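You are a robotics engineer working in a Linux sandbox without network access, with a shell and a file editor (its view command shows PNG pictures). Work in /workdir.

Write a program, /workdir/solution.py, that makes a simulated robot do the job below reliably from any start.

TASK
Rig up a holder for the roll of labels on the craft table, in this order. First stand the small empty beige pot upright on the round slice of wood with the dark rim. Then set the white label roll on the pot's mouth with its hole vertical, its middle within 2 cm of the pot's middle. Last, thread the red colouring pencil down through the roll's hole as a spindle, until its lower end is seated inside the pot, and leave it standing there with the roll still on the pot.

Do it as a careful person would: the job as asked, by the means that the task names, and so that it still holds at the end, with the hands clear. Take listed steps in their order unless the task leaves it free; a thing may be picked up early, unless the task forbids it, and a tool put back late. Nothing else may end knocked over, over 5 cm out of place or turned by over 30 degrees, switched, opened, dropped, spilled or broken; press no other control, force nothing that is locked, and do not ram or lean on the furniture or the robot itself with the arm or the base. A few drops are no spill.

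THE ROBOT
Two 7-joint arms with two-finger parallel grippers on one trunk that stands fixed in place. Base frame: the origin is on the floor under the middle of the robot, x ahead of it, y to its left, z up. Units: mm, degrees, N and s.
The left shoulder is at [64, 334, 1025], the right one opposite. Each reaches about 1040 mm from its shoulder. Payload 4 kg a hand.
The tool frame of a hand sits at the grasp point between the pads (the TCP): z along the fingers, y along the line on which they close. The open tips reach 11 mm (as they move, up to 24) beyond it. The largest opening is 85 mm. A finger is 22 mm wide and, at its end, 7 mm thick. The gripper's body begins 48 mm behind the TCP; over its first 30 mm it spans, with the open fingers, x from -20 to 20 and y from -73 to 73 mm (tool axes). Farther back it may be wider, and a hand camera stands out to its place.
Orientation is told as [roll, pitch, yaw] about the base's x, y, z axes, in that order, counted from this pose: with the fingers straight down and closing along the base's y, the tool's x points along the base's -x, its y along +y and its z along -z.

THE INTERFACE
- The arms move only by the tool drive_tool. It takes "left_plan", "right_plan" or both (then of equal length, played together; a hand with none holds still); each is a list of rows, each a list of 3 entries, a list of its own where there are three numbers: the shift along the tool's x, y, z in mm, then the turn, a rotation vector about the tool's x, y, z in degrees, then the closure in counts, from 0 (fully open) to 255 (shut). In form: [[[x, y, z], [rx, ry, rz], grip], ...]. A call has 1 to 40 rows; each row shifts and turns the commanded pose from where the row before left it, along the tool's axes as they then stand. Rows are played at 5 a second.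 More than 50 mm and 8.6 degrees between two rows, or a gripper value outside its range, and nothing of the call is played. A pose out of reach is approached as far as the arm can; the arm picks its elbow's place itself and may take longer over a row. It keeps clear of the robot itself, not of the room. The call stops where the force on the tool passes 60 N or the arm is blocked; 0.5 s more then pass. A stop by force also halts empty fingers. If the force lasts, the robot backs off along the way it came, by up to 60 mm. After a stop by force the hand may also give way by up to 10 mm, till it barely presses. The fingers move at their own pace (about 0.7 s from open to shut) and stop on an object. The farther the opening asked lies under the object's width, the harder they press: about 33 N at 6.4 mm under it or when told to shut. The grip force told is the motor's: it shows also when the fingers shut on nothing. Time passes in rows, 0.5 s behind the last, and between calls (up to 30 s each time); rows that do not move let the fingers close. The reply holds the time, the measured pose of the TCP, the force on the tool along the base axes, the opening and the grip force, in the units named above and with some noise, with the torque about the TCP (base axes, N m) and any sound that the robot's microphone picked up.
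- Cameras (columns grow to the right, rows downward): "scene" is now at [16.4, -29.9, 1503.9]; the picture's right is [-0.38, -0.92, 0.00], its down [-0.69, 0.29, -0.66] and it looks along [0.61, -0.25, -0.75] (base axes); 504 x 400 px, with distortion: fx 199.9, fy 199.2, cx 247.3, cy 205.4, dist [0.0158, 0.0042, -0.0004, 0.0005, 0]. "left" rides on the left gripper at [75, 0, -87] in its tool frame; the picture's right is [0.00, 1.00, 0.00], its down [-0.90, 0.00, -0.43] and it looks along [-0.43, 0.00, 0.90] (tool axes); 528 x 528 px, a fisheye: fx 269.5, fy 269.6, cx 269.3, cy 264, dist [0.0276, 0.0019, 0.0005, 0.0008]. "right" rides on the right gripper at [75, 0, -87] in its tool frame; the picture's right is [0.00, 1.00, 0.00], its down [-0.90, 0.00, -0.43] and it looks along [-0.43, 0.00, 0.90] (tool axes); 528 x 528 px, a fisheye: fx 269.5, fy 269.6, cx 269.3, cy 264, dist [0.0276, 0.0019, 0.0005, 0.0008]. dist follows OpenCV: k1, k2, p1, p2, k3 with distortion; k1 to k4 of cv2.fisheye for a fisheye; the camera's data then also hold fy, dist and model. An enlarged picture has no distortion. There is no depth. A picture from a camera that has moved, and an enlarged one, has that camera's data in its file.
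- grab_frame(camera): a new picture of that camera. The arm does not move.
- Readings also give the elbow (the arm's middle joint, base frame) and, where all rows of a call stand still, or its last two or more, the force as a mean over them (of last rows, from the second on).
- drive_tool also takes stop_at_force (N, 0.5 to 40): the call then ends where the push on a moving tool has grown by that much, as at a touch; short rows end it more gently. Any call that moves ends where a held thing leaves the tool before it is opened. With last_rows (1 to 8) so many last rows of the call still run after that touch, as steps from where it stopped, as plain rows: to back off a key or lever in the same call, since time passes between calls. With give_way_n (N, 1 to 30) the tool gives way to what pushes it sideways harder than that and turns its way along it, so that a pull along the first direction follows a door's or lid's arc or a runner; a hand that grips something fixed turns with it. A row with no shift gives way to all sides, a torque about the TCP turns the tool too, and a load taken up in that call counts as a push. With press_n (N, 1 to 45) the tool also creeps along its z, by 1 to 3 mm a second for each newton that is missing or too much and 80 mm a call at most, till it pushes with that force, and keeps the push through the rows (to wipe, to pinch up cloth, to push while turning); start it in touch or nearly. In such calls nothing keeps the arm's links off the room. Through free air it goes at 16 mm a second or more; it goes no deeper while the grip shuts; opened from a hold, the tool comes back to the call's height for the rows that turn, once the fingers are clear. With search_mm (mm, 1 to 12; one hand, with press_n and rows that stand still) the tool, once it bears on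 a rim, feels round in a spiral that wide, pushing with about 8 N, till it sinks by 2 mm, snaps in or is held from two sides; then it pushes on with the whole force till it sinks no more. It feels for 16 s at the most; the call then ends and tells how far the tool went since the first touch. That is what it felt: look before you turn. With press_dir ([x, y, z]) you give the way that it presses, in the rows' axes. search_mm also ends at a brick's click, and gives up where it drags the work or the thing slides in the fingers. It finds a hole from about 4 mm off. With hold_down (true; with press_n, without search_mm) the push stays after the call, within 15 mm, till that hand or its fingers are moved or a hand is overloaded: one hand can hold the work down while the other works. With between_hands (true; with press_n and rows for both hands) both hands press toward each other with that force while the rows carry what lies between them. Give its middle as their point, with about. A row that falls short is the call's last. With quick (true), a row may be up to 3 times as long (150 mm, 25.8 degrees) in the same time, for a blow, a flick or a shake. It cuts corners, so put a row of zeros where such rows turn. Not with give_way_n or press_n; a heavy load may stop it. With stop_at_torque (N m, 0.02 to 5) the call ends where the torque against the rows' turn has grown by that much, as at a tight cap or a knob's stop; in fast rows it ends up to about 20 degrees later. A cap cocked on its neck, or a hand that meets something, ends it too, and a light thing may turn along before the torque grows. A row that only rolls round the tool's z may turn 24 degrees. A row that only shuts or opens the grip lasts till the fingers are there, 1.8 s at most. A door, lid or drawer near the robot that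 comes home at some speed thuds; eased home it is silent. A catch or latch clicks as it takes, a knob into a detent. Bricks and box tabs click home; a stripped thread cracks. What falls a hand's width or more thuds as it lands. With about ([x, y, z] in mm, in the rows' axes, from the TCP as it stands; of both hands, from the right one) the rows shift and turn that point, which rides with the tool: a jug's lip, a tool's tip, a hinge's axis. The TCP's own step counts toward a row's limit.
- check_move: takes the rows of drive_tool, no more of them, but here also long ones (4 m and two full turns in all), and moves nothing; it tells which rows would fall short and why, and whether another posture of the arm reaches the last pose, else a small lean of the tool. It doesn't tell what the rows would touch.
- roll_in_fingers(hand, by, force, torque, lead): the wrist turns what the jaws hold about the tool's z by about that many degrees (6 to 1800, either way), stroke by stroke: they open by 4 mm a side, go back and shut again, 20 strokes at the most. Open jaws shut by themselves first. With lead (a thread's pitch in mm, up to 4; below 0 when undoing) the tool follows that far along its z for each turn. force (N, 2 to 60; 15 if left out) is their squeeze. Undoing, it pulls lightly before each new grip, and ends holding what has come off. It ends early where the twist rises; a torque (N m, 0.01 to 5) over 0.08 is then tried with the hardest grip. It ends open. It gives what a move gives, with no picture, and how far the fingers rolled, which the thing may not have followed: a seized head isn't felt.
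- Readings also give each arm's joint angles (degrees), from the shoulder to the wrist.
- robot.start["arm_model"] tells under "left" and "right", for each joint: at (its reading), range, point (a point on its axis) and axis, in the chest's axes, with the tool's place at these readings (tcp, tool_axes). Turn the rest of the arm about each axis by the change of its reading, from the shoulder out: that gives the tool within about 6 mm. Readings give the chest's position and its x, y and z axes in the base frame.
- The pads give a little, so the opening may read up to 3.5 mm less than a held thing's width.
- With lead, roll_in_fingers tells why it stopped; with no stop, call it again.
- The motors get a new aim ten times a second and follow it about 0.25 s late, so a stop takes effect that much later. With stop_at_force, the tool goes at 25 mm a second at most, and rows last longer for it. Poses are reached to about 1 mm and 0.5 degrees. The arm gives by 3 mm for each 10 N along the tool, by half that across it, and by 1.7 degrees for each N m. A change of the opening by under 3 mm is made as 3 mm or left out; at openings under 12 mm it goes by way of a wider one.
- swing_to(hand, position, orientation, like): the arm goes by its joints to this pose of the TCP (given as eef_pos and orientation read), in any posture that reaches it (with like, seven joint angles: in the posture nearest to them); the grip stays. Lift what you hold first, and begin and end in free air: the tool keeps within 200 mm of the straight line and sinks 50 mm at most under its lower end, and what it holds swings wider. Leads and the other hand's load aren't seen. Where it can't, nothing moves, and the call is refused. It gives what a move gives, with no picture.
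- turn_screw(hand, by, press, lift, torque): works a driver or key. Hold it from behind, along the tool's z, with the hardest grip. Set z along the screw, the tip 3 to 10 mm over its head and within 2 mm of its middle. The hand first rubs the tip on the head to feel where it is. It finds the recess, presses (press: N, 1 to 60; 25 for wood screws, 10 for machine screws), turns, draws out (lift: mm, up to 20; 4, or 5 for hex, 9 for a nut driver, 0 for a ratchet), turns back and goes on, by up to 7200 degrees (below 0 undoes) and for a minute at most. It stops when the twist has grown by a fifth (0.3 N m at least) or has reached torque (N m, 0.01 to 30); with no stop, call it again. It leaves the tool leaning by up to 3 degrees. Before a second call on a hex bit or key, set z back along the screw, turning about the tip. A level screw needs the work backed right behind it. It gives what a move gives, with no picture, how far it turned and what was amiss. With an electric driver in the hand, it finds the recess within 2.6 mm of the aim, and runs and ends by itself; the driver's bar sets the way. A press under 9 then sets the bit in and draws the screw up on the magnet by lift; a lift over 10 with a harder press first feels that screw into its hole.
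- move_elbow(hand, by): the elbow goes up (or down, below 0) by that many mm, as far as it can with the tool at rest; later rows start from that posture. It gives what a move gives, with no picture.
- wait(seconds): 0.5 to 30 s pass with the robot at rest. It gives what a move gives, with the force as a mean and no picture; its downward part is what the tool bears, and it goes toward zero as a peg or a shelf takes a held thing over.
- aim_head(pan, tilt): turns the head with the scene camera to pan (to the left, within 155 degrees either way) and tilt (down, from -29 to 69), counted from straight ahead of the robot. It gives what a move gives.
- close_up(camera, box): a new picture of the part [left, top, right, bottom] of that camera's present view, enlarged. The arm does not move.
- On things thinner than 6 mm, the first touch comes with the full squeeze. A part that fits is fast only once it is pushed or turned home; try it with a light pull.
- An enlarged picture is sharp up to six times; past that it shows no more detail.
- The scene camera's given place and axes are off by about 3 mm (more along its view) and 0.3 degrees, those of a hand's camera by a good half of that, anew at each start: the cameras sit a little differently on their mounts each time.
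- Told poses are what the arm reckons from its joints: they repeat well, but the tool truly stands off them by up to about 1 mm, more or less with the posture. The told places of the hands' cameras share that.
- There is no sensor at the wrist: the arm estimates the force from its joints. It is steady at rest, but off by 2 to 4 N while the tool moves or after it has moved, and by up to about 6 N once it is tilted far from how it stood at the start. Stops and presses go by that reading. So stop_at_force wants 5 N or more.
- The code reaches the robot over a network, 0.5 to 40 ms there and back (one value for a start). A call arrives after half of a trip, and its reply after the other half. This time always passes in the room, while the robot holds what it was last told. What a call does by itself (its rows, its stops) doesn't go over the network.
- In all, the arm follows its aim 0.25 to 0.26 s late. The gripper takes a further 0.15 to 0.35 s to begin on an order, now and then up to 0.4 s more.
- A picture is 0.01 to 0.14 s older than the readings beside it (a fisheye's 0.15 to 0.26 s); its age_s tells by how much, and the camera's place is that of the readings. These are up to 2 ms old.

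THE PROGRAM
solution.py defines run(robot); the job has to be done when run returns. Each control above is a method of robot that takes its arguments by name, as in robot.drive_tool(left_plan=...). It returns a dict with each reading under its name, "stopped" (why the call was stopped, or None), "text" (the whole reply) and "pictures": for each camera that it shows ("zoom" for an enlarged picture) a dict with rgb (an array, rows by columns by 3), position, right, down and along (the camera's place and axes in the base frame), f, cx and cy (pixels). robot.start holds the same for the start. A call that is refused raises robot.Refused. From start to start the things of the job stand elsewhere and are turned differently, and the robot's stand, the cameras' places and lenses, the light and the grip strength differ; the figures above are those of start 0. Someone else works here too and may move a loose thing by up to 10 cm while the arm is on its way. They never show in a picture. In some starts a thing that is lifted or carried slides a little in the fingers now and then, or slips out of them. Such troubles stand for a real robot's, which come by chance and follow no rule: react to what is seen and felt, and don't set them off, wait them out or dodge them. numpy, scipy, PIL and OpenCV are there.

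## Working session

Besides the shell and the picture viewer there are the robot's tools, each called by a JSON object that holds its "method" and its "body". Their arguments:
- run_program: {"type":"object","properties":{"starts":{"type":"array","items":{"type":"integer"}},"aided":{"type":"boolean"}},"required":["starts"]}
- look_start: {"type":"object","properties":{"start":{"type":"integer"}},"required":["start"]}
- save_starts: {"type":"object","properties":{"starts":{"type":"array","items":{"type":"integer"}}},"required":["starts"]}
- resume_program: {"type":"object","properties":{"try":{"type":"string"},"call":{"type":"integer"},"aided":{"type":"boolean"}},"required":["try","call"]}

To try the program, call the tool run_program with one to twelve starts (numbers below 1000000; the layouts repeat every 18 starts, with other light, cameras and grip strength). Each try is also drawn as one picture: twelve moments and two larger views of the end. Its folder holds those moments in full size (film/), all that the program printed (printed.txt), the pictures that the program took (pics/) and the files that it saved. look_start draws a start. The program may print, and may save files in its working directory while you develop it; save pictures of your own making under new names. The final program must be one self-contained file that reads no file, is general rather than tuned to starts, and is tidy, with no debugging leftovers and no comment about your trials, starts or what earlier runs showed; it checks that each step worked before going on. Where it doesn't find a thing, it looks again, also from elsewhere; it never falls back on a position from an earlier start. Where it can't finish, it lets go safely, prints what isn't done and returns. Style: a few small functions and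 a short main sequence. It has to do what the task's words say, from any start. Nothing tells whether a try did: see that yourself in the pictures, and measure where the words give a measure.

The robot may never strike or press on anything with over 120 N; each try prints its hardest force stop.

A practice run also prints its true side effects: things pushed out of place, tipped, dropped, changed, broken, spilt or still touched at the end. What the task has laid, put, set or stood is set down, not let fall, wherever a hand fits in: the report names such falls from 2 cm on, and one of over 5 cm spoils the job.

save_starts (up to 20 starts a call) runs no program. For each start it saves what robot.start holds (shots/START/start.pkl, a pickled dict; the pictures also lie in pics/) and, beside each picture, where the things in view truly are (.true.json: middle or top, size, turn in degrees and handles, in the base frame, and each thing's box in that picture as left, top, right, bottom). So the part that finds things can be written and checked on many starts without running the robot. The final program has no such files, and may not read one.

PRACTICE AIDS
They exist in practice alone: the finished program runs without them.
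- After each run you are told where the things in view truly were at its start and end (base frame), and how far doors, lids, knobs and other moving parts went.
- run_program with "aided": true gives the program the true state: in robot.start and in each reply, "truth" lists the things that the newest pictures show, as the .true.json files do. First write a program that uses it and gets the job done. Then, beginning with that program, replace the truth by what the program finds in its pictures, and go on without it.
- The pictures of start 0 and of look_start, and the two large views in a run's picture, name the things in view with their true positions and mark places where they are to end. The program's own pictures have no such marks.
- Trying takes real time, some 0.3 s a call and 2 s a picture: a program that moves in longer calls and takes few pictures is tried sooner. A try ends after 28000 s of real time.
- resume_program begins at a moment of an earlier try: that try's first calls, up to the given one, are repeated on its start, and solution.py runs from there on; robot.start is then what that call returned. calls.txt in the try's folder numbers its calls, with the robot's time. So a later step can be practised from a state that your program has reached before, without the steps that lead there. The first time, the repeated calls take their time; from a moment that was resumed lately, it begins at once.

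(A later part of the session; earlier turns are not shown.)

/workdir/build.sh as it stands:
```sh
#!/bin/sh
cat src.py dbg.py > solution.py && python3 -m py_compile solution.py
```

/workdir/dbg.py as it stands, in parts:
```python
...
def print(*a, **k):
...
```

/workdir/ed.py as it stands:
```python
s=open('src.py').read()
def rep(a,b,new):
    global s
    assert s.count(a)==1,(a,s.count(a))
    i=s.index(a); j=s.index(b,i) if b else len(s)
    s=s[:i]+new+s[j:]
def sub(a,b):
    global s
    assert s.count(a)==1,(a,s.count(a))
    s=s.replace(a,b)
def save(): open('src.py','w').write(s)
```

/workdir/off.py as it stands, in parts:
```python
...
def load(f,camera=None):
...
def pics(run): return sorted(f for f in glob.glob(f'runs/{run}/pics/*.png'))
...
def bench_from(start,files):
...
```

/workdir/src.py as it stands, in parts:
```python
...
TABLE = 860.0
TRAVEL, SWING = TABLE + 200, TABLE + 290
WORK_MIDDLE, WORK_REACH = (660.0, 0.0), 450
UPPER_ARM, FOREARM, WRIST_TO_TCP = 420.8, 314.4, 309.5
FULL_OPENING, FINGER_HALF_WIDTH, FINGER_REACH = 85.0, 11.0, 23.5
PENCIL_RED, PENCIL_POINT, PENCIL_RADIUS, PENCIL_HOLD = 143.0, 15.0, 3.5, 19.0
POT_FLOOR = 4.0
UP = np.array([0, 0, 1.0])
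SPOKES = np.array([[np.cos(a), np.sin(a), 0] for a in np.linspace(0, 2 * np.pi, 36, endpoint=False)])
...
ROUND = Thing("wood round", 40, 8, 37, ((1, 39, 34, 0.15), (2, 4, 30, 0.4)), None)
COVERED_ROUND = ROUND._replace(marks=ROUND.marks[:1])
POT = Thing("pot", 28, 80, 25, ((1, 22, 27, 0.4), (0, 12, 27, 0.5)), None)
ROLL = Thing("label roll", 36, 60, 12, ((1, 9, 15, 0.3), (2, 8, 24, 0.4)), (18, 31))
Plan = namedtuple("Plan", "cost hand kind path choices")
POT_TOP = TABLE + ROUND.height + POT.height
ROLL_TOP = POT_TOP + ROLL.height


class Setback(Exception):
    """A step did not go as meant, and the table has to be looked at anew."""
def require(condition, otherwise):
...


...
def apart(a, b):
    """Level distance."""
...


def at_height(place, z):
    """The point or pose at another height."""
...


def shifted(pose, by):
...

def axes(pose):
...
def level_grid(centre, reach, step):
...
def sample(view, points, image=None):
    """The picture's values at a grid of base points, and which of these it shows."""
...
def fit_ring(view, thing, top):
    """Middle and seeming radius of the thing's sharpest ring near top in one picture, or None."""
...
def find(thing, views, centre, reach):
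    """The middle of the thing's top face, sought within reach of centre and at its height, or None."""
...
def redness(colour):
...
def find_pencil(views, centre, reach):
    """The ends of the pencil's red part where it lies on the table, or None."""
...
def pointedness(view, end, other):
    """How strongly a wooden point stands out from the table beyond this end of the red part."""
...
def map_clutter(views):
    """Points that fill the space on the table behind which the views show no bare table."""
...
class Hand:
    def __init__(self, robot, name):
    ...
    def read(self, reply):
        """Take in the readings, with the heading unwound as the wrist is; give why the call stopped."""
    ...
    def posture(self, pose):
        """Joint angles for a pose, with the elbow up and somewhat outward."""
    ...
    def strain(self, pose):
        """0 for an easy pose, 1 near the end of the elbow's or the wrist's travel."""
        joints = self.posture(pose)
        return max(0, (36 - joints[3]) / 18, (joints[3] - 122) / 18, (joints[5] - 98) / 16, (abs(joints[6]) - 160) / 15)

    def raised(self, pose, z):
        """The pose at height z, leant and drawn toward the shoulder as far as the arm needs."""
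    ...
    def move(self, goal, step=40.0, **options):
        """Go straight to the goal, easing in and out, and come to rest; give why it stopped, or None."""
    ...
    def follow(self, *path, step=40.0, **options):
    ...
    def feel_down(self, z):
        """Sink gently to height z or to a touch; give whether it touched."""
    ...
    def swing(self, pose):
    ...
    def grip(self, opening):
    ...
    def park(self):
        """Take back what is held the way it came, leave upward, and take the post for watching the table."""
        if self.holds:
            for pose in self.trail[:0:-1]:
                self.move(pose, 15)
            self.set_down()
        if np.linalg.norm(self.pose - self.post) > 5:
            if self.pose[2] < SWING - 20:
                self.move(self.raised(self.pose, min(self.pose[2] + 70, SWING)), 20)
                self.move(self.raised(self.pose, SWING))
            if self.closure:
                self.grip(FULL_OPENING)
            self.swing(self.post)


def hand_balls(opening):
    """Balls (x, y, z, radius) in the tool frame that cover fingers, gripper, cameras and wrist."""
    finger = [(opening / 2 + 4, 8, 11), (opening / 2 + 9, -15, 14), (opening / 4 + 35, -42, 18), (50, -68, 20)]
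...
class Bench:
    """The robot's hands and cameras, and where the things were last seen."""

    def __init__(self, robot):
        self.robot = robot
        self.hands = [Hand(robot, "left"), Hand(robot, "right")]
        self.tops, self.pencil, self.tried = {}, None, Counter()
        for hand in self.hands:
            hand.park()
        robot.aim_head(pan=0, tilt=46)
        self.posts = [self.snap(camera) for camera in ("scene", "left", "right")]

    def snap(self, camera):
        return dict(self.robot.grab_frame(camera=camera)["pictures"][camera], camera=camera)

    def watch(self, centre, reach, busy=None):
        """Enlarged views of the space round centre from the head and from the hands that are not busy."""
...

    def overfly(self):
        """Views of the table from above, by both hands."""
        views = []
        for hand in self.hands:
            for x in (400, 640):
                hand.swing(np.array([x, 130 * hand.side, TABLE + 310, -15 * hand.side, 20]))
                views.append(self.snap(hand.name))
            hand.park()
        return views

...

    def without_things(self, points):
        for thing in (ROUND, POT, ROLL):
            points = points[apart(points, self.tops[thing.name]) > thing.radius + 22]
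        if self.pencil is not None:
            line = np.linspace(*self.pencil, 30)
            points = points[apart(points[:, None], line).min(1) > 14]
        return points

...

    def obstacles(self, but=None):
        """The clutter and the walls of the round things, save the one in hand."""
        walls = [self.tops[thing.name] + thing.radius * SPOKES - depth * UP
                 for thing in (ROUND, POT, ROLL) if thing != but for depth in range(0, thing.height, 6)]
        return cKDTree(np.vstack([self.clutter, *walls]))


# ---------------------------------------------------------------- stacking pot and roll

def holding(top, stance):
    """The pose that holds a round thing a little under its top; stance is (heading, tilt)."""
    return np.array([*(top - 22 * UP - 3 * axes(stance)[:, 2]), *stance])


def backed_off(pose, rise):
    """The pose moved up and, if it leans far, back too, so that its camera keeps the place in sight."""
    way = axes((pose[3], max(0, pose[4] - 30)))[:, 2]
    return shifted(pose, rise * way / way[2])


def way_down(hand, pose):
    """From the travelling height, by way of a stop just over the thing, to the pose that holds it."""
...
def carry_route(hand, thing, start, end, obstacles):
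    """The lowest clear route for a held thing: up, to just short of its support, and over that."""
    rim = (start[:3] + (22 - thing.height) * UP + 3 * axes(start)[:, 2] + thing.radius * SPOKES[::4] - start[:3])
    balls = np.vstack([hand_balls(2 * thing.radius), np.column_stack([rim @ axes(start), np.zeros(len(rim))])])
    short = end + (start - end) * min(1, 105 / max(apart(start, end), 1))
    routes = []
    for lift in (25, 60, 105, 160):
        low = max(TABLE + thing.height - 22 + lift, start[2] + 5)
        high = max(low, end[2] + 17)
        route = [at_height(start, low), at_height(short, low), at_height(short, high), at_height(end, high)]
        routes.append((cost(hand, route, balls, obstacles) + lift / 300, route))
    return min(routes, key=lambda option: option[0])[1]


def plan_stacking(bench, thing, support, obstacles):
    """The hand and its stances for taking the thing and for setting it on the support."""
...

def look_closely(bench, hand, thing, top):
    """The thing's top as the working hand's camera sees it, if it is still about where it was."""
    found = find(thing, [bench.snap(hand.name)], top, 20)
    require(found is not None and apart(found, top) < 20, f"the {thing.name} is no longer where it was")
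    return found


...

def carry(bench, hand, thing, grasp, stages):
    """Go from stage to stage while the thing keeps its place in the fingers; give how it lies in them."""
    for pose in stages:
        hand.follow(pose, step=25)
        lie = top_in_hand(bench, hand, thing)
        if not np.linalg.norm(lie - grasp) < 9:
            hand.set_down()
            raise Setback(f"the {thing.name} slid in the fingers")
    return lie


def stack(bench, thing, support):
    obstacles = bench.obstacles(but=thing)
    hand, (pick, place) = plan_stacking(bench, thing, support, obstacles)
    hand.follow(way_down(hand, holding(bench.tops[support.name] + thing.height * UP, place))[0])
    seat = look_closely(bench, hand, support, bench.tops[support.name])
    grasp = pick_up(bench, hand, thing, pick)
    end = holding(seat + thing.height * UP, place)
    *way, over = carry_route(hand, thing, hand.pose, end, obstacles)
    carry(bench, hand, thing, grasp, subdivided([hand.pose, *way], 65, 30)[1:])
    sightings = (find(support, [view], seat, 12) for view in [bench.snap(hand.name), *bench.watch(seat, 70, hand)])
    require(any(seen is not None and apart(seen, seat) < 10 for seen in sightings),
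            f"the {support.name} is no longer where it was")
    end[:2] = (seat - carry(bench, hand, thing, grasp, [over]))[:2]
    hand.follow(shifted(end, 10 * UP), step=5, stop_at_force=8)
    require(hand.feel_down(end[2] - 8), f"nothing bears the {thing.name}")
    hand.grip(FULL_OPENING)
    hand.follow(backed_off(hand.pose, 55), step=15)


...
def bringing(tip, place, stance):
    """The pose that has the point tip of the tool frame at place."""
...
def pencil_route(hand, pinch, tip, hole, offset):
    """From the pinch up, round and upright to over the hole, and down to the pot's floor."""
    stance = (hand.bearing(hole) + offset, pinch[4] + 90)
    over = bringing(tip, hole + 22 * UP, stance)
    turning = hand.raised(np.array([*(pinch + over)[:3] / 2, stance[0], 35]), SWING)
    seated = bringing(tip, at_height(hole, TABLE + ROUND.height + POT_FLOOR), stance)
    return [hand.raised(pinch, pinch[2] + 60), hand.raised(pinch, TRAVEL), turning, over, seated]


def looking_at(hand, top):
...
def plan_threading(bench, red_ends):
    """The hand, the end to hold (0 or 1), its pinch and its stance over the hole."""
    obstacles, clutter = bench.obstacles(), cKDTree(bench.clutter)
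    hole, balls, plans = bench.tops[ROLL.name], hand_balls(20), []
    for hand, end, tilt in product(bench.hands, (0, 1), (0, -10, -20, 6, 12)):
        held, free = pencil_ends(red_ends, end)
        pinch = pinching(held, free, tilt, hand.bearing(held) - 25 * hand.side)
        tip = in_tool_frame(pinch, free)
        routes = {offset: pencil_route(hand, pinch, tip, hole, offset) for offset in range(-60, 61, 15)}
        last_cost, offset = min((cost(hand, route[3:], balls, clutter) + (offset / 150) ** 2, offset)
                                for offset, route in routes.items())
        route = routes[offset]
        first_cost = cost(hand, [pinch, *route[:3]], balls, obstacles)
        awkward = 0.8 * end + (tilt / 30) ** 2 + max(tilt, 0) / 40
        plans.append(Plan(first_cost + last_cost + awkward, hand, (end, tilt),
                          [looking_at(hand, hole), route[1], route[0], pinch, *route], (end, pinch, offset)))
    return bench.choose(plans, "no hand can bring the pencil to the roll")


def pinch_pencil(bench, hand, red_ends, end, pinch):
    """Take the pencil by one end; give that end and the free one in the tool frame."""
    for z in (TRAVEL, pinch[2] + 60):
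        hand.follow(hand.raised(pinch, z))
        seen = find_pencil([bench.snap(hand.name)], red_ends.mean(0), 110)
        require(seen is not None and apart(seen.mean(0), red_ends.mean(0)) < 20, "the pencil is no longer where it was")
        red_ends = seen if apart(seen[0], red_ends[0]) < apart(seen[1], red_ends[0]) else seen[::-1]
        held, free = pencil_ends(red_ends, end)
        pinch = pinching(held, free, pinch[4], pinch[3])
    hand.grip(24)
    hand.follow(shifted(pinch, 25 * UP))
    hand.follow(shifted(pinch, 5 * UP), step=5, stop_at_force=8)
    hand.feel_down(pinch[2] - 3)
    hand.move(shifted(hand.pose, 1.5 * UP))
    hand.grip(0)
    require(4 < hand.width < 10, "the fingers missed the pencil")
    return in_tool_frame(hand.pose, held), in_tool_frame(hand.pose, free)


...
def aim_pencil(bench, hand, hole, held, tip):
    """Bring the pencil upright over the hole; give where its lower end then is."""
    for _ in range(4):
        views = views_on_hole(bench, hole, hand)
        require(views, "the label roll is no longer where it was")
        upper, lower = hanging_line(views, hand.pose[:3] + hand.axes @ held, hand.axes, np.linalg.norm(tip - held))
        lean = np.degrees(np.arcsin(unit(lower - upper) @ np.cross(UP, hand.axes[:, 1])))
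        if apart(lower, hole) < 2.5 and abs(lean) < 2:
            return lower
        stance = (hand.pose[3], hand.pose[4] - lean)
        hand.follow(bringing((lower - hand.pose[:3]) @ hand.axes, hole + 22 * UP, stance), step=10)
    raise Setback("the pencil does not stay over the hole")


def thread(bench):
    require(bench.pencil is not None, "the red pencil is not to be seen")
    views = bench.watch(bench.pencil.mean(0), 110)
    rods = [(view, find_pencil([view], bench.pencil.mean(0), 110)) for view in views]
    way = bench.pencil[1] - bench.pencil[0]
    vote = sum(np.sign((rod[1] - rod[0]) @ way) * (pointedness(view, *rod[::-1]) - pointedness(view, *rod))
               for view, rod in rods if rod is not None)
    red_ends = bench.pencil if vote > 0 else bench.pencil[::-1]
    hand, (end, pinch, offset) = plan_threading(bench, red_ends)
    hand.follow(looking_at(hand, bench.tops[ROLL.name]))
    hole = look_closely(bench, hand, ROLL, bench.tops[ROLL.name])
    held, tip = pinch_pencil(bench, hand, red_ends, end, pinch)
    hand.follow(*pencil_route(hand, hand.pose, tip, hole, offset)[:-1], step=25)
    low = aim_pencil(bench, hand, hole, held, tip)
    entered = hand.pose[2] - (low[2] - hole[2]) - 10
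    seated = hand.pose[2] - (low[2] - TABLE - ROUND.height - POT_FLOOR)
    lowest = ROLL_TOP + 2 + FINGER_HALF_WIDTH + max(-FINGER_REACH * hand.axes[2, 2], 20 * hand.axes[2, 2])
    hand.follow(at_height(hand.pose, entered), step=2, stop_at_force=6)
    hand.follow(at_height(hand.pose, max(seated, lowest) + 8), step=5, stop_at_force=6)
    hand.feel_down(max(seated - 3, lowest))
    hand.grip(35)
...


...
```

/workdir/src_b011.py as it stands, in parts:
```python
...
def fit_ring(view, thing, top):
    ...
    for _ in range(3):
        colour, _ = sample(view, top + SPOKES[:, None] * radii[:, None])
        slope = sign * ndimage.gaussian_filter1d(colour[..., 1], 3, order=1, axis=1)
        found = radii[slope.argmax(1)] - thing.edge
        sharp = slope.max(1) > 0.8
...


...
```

```bash
cd /workdir && cp src_b011.py src.py && python - <<'E'
exec(open('ed.py').read())
# --- constants
sub("""TRAVEL, SWING = TABLE + 200, TABLE + 290
WORK_MIDDLE, WORK_REACH = (660.0, 0.0), 450
UPPER_ARM, FOREARM, WRIST_TO_TCP = 420.8, 314.4, 309.5
FULL_OPENING, FINGER_HALF_WIDTH, FINGER_REACH = 85.0, 11.0, 23.5
PENCIL_RED, PENCIL_POINT, PENCIL_RADIUS, PENCIL_HOLD = 143.0, 15.0, 3.5, 19.0
POT_FLOOR = 4.0
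UP =""","""TRAVEL, SWING, OVERFLY = TABLE + 200, TABLE + 290, TABLE + 310
WORK_MIDDLE, WORK_REACH = (660.0, 0.0), 450
OUTLOOKS = [((400, 130), (640, 130)), ((440, 220), (690, 70)), ((380, 50), (580, 230))]
UPPER_ARM, FOREARM, WRIST_TO_TCP = 420.8, 314.4, 309.5
FULL_OPENING, FINGER_HALF_WIDTH, FINGER_REACH = 85.0, 11.0, 23.5
PENCIL_RED, PENCIL_POINT, PENCIL_RADIUS, PENCIL_HOLD = 143.0, 15.0, 3.5, 19.0
GRIP_DEPTH, PENCIL_HOVER = 22, 22
UP =""")
sub("""POT_TOP = TABLE + ROUND.height + POT.height
ROLL_TOP = POT_TOP + ROLL.height
""","""ROUND_TOP = TABLE + ROUND.height
POT_FLOOR, POT_TOP = ROUND_TOP + 4, ROUND_TOP + POT.height
ROLL_TOP = POT_TOP + ROLL.height
""")
sub("""Plan = namedtuple("Plan", "cost hand kind path choices")
""","")
sub("""ROLL_TOP = POT_TOP + ROLL.height
""","""ROLL_TOP = POT_TOP + ROLL.height

Plan = namedtuple("Plan", "cost hand kind path choices")
""")
# --- ring
sub("""        slope = sign * ndimage.gaussian_filter1d(colour[..., 1], 3, order=1, axis=1)
""","""        shade = sign * ndimage.gaussian_filter1d(colour[..., 1], 2, axis=1)
        if thing is POT:  # dark lines beyond its thin bright lip would make further edges
            shade = np.maximum.accumulate(shade, axis=1)
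        slope = ndimage.gaussian_filter1d(shade, 2.2, order=1, axis=1)
""")
# --- hand
sub("""        return max(0, (36 - joints[3]) / 18, (joints[3] - 122) / 18, (joints[5] - 98) / 16, (abs(joints[6]) - 160) / 15)
""","""        elbow, bend, twist = joints[3], joints[5], abs(joints[6])
        return max(0, (36 - elbow) / 18, (elbow - 122) / 18, (bend - 98) / 16, (twist - 160) / 15)
""")
sub("""        joints = self.posture(pose)
        elbow, bend, twist = joints[3], joints[5], abs(joints[6])
        return max(0, (36 - elbow) / 18, (elbow - 122) / 18, (bend - 98) / 16, (twist - 160) / 15)
""","""        elbow, _, bend, twist = self.posture(pose)[3:]
        return max(0, (36 - elbow) / 18, (elbow - 122) / 18, (bend - 98) / 16, (abs(twist) - 160) / 15)
""")
sub("""            self.swing(self.post)
""","""            try:
                self.swing(self.post)
            except self.robot.Refused:
                self.move(self.post)
""")
# --- bench
rep("""    def __init__(self, robot):
        self.robot = robot
        self.hands""","""    def snap(self""","""    def __init__(self, robot):
        self.robot = robot
        self.hands = [Hand(robot, "left"), Hand(robot, "right")]
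        self.tops, self.pencil, self.clutter, self.tried = {}, None, None, Counter()
        self.park()
        robot.aim_head(pan=0, tilt=46)
        self.posts = [self.snap(camera) for camera in ("scene", "left", "right")]

    def park(self):
        for hand in self.hands:
            hand.park()

""")
rep("""    def overfly(self):""","""    def without_things""",'''    def overfly(self, outlook):
        """Views of the table from above, by both hands."""
        views = []
        for hand in self.hands:
            for ahead, aside in outlook:
                hand.swing(np.array([ahead, aside * hand.side, OVERFLY, -15 * hand.side, 20]))
                views.append(self.snap(hand.name))
            hand.park()
        return views

    def seek(self, thing, views, z, near=WORK_MIDDLE, reach=WORK_REACH):
        """Look for the thing's top at height z and note where it is; give whether it was found."""
        top = find(thing, views, at_height(near, z), reach)
        if top is not None:
            self.tops[thing.name] = top
        return top is not None

    def take_stock(self, doubts):
        """Find the things, with each doubt from other places above; give how many of the steps are done."""
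        views = self.watch(at_height(WORK_MIDDLE, TABLE + 30), WORK_REACH)
        if doubts:
            views += self.overfly(OUTLOOKS[(doubts - 1) % len(OUTLOOKS)])
        self.pencil = find_pencil(views, WORK_MIDDLE, WORK_REACH)
        if POT.name in self.tops and self.seek(ROLL, views, ROLL_TOP):
            require(apart(self.tops[ROLL.name], self.tops[POT.name]) < 18, "the label roll is off the pot's middle")
            done = 3 if self.pencil is None and is_threaded(self) else 2
        else:
            require(self.seek(ROLL, views, TABLE + ROLL.height), "the label roll is not to be seen upright")
            require(self.seek(POT, views, POT_TOP - ROUND.height / 2), "the pot is not to be seen upright")
            pot = self.tops[POT.name]
            require(self.seek(COVERED_ROUND, views, ROUND_TOP, pot, 50) or self.seek(ROUND, views, ROUND_TOP),
                    "the wood round is not to be seen")
            offset = apart(pot, self.tops[ROUND.name])
            pot[2] = POT_TOP if offset < ROUND.radius else TABLE + POT.height
            done = int(offset < ROUND.radius / 2)
        if doubts:
            self.clutter = self.without_things(map_clutter(views))
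        return done

''')
rep("""    def obstacles(self, but=None):""","""# ---------------------------------------------------------------- stacking""",'''    def obstacles(self, *things):
        """The clutter and the walls of these round things."""
        walls = [self.tops[thing.name] + thing.radius * SPOKES - depth * UP
                 for thing in things for depth in range(0, thing.height, 6)]
        return cKDTree(np.vstack([self.clutter, *walls]))


''')
# --- stacking
rep("""def holding(top, stance):""","""def backed_off""",'''def to_held_top(stance):
    """From the TCP to the top of a round thing that is well held; stance is (heading, tilt)."""
    return GRIP_DEPTH * UP + 3 * axes(stance)[:, 2]


def holding(top, stance):
    return np.array([*(top - to_held_top(stance)), *stance])


''')
sub("""    rim = (start[:3] + (22 - thing.height) * UP + 3 * axes(start)[:, 2] + thing.radius * SPOKES[::4] - start[:3])
    balls = np.vstack([hand_balls(2 * thing.radius), np.column_stack([rim @ axes(start), np.zeros(len(rim))])])
""","""    foot = to_held_top(start) - thing.height * UP + thing.radius * SPOKES[::4]
    balls = np.vstack([hand_balls(2 * thing.radius), np.column_stack([foot @ axes(start), np.zeros(len(foot))])])
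""")
sub("TABLE + thing.height - 22 + lift","TABLE + thing.height - GRIP_DEPTH + lift")
rep("""def look_closely""","""def carry(bench""",'''def look_closely(bench, hand, thing):
    """The thing's top as the working hand's camera sees it, if it is still about where it was."""
    last = bench.tops[thing.name]
    found = bench.seek(thing, [bench.snap(hand.name)], last[2], last, 20)
    require(found and apart(bench.tops[thing.name], last) < 20, f"the {thing.name} is not to be seen where it was")
    return bench.tops[thing.name]


def top_in_hand(bench, hand, thing):
    """From the TCP to the top of the thing between the fingers (nan if unseen); its seeming size tells how far."""
    view = bench.snap(hand.name)
    top, radius = fit_ring(view, thing, hand.pose[:3] + to_held_top(hand.pose)) or (np.nan, np.nan)
    return view["position"] + (top - view["position"]) * thing.edge / radius - hand.pose[:3]


def pick_up(bench, hand, thing, stance):
    """Grip the thing; give how its top then lies from the TCP."""
    top = bench.tops[thing.name]
    for stop in range(2):
        hand.follow(way_down(hand, holding(top, stance))[stop])
        top = look_closely(bench, hand, thing)
    hand.follow(backed_off(holding(top, stance), 50))
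    hand.follow(holding(top, stance), step=5, stop_at_force=8)
    grasp = top_in_hand(bench, hand, thing)
    require(apart(hand.pose[:3] + grasp, top) < 5, f"the {thing.name} is not between the fingers")
    hand.grip(2 * thing.radius - 7)
    require(hand.holds, f"the fingers missed the {thing.name}")
    return grasp


''')
sub("obstacles = bench.obstacles(but=thing)","obstacles = bench.obstacles(ROLL if thing is POT else POT)")
sub("seat = look_closely(bench, hand, support, bench.tops[support.name])","seat = look_closely(bench, hand, support)")
sub("""            f"the {support.name} is no longer where it was")""","""            f"the {support.name} is not to be seen where it was")""")
# --- threading
sub("""    over = bringing(tip, hole + 22 * UP, stance)""","""    over = bringing(tip, hole + PENCIL_HOVER * UP, stance)""")
sub("at_height(hole, TABLE + ROUND.height + POT_FLOOR)","at_height(hole, POT_FLOOR)")
sub("obstacles, clutter = bench.obstacles(), cKDTree(bench.clutter)","obstacles, clutter = bench.obstacles(ROUND, POT, ROLL), bench.obstacles()")
sub("""        require(seen is not None and apart(seen.mean(0), red_ends.mean(0)) < 20, "the pencil is no longer where it was")
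""","""        require(seen is not None and apart(seen.mean(0), red_ends.mean(0)) < 20,
                "the pencil is not to be seen where it was")
""")
sub("""require(views, "the label roll is no longer where it was")""","""require(views, "the label roll is not to be seen where it was")""")
sub("@ hand.axes, hole + 22 * UP, stance)","@ hand.axes, hole + PENCIL_HOVER * UP, stance)")
rep("def thread(bench):",None,'''def lower_pencil(hand, hole, tip):
    """Take the pencil's lower end from tip through the hole to the pot's floor, keeping the fingers off the roll."""
    above_tip, rise = hand.pose[2] - tip[2], hand.axes[2, 2]
    seated = POT_FLOOR + above_tip
    lowest = ROLL_TOP + 2 + FINGER_HALF_WIDTH + max(-FINGER_REACH * rise, 20 * rise)
    hand.follow(at_height(hand.pose, hole[2] - 10 + above_tip), step=2, stop_at_force=6)
    hand.follow(at_height(hand.pose, max(seated, lowest) + 8), step=5, stop_at_force=6)
    hand.feel_down(max(seated - 3, lowest))


def blunt_end_first(bench):
    """The ends of the lying pencil's red part, in order toward its point."""
    require(bench.pencil is not None, "the red pencil is not to be seen")
    middle, way = bench.pencil.mean(0), bench.pencil[1] - bench.pencil[0]
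    rods = [(view, find_pencil([view], middle, 110)) for view in bench.watch(middle, 110)]
    vote = sum(np.sign((rod[1] - rod[0]) @ way) * (pointedness(view, *rod[::-1]) - pointedness(view, *rod))
               for view, rod in rods if rod is not None)
    return bench.pencil if vote > 0 else bench.pencil[::-1]


def thread(bench):
    red_ends = blunt_end_first(bench)
    hand, (end, pinch, offset) = plan_threading(bench, red_ends)
    hand.follow(looking_at(hand, bench.tops[ROLL.name]))
    hole = look_closely(bench, hand, ROLL)
    held, tip = pinch_pencil(bench, hand, red_ends, end, pinch)
    hand.follow(*pencil_route(hand, hand.pose, tip, hole, offset)[:-1], step=25)
    lower_pencil(hand, hole, aim_pencil(bench, hand, hole, held, tip))
    hand.grip(35)
    hand.follow(shifted(hand.pose, 45 * UP), step=8)


def is_threaded(bench):
    """Whether the pencil shows in the roll's hole, and stands out of it no farther than a seated one does."""
    hole = bench.tops[ROLL.name]
    views = bench.watch(hole + 20 * UP, 80)

    def shows(height):
        grid = level_grid(hole + height * UP, 16, 1.0)
        return sum(redness(sample(view, grid)[0]).sum() > 20 for view in views) >= 2

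    return shows(0) and not shows(55)


# ---------------------------------------------------------------- the job

STEPS = {"stand the pot on the wood round": lambda bench: stack(bench, POT, ROUND),
         "set the label roll on the pot": lambda bench: stack(bench, ROLL, POT),
         "thread the red pencil through the roll": thread}


def run(robot):
    bench = Bench(robot)
    to_do, doubts, setbacks = list(STEPS), 1, Counter()
    for _ in range(20):
        try:
            to_do = list(STEPS)[bench.take_stock(doubts):]
            if not to_do:
                break
            STEPS[to_do[0]](bench)
            doubts = 0
        except (Setback, robot.Refused) as setback:
            print("Setback:", setback)
            setbacks[str(setback)] += 1
            doubts += 1
        bench.park()
        if max(setbacks.values(), default=0) >= 5:
            break
    print("Not done: " + "; ".join(to_do) if to_do else "The holder is rigged.")
''')
save()
E
awk 'length>120{print FILENAME": "FNR": "length}' src.py; python -m pyflakes src.py 2>&1 | head
cat > t_a.py <<'E'
exec(open('off.py').read())
import os
for run in sorted(r for r in os.listdir('runs') if r.startswith('011')):
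    st=int(run.split('start')[1]); fs=[f for f in pics(run) if '/000_' not in f]
    b=bench_from(st,fs[3:10]); b.tops={}; V=[load(f) for f in fs[3:10]]; b.overfly=lambda o:V[3:]; b.watch=lambda *a,**k: list(V[:3])
    d=b.take_stock(1)
    out=[]
    for ob in (b.obstacles(ROLL,ROUND),b.obstacles(ROLL)):
        p=plan_stacking(b,POT,ROUND,ob)[0]; pick,place=p.choices
        r=carry_route(p.hand,POT,holding(b.tops['pot'],pick),holding(b.tops['wood round']+80*UP,place),ob)
        out.append(round(r[0][2]-918))
    # final check
    last=[load(f) for f in fs[-3:]]; b.watch=lambda *a,**k:last
    hole=[l for l in open(f'runs/{run}/log.txt') if "find ['label roll'" in l and '1008.0], 450] -> [' in l][-1].split('-> ')[1]
    b.tops['label roll']=np.array(eval(hole))
    cnt=[[int(redness(sample(v,level_grid(b.tops['label roll']+h*UP,16,1.0))[0]).sum()) for v in last] for h in (0,55)]
    print(run,d,out,is_threaded(b),cnt,flush=True)
h=b.hands[0]
for o in OUTLOOKS:
    for a,s in o: p=np.array([a,s,OVERFLY,-15,20.]); print(p,h.posture(p).round(),round(h.strain(p),2))
E
python t_a.py
```

```text
python3.13: No module named pyflakes
011_start10 0 [60, 25] True [[194, 220, 239], [0, 0, 0]]
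011_start11 0 [60, 25] True [[217, 197, 239], [0, 0, 0]]
011_start14 0 [60, 25] True [[172, 193, 200], [0, 0, 0]]
011_start15 0 [60, 25] True [[161, 183, 175], [0, 0, 0]]
011_start16 0 [60, 25] True [[212, 205, 253], [0, 0, 0]]
011_start17 0 [60, 25] True [[208, 253, 284], [0, 0, 0]]
011_start18 0 [60, 25] True [[261, 229, 265], [0, 0, 0]]
011_start4 0 [60, 25] True [[164, 204, 243], [0, 0, 0]]
011_start5 0 [60, 25] True [[252, 260, 253], [0, 0, 0]]
011_start6 0 [60, 25] True [[213, 254, 286], [0, 0, 0]]
011_start7 0 [60, 25] True [[209, 221, 227], [0, 98, 0]]
011_start8 0 [60, 25] True [[152, 203, 223], [0, 0, 0]]
[ 400.  130. 1170.  -15.   20.] [ -51.   17. -111.   90.   29.   82.  -44.] 0
[ 640.  130. 1170.  -15.   20.] [  1.  32. -43.  49.  28.  86. -18.] 0
[ 440.  220. 1170.  -15.   20.] [ -73.   17. -113.   90.   24.   78.  -25.] 0
[ 690.   70. 1170.  -15.   20.] [ 18.  45. -33.  21.  30.  97. -14.] 0.83
[ 380.   50. 1170.  -15.   20.] [-20.  17. -93.  84.  34.  85. -56.] 0
[ 580.  230. 1170.  -15.   20.] [-27.  23. -60.  69.  24.  79. -13.] 0
```

```bash
cd /workdir && python - <<'E'
exec(open('ed.py').read())
sub("((440, 220), (690, 70)), ((380, 50), (580, 230))]","((440, 220), (620, 50)), ((380, 50), (650, 220))]")
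save()
E
./build.sh && python -c "import solution" && rm -f log.txt
```

```text
(no output)
```

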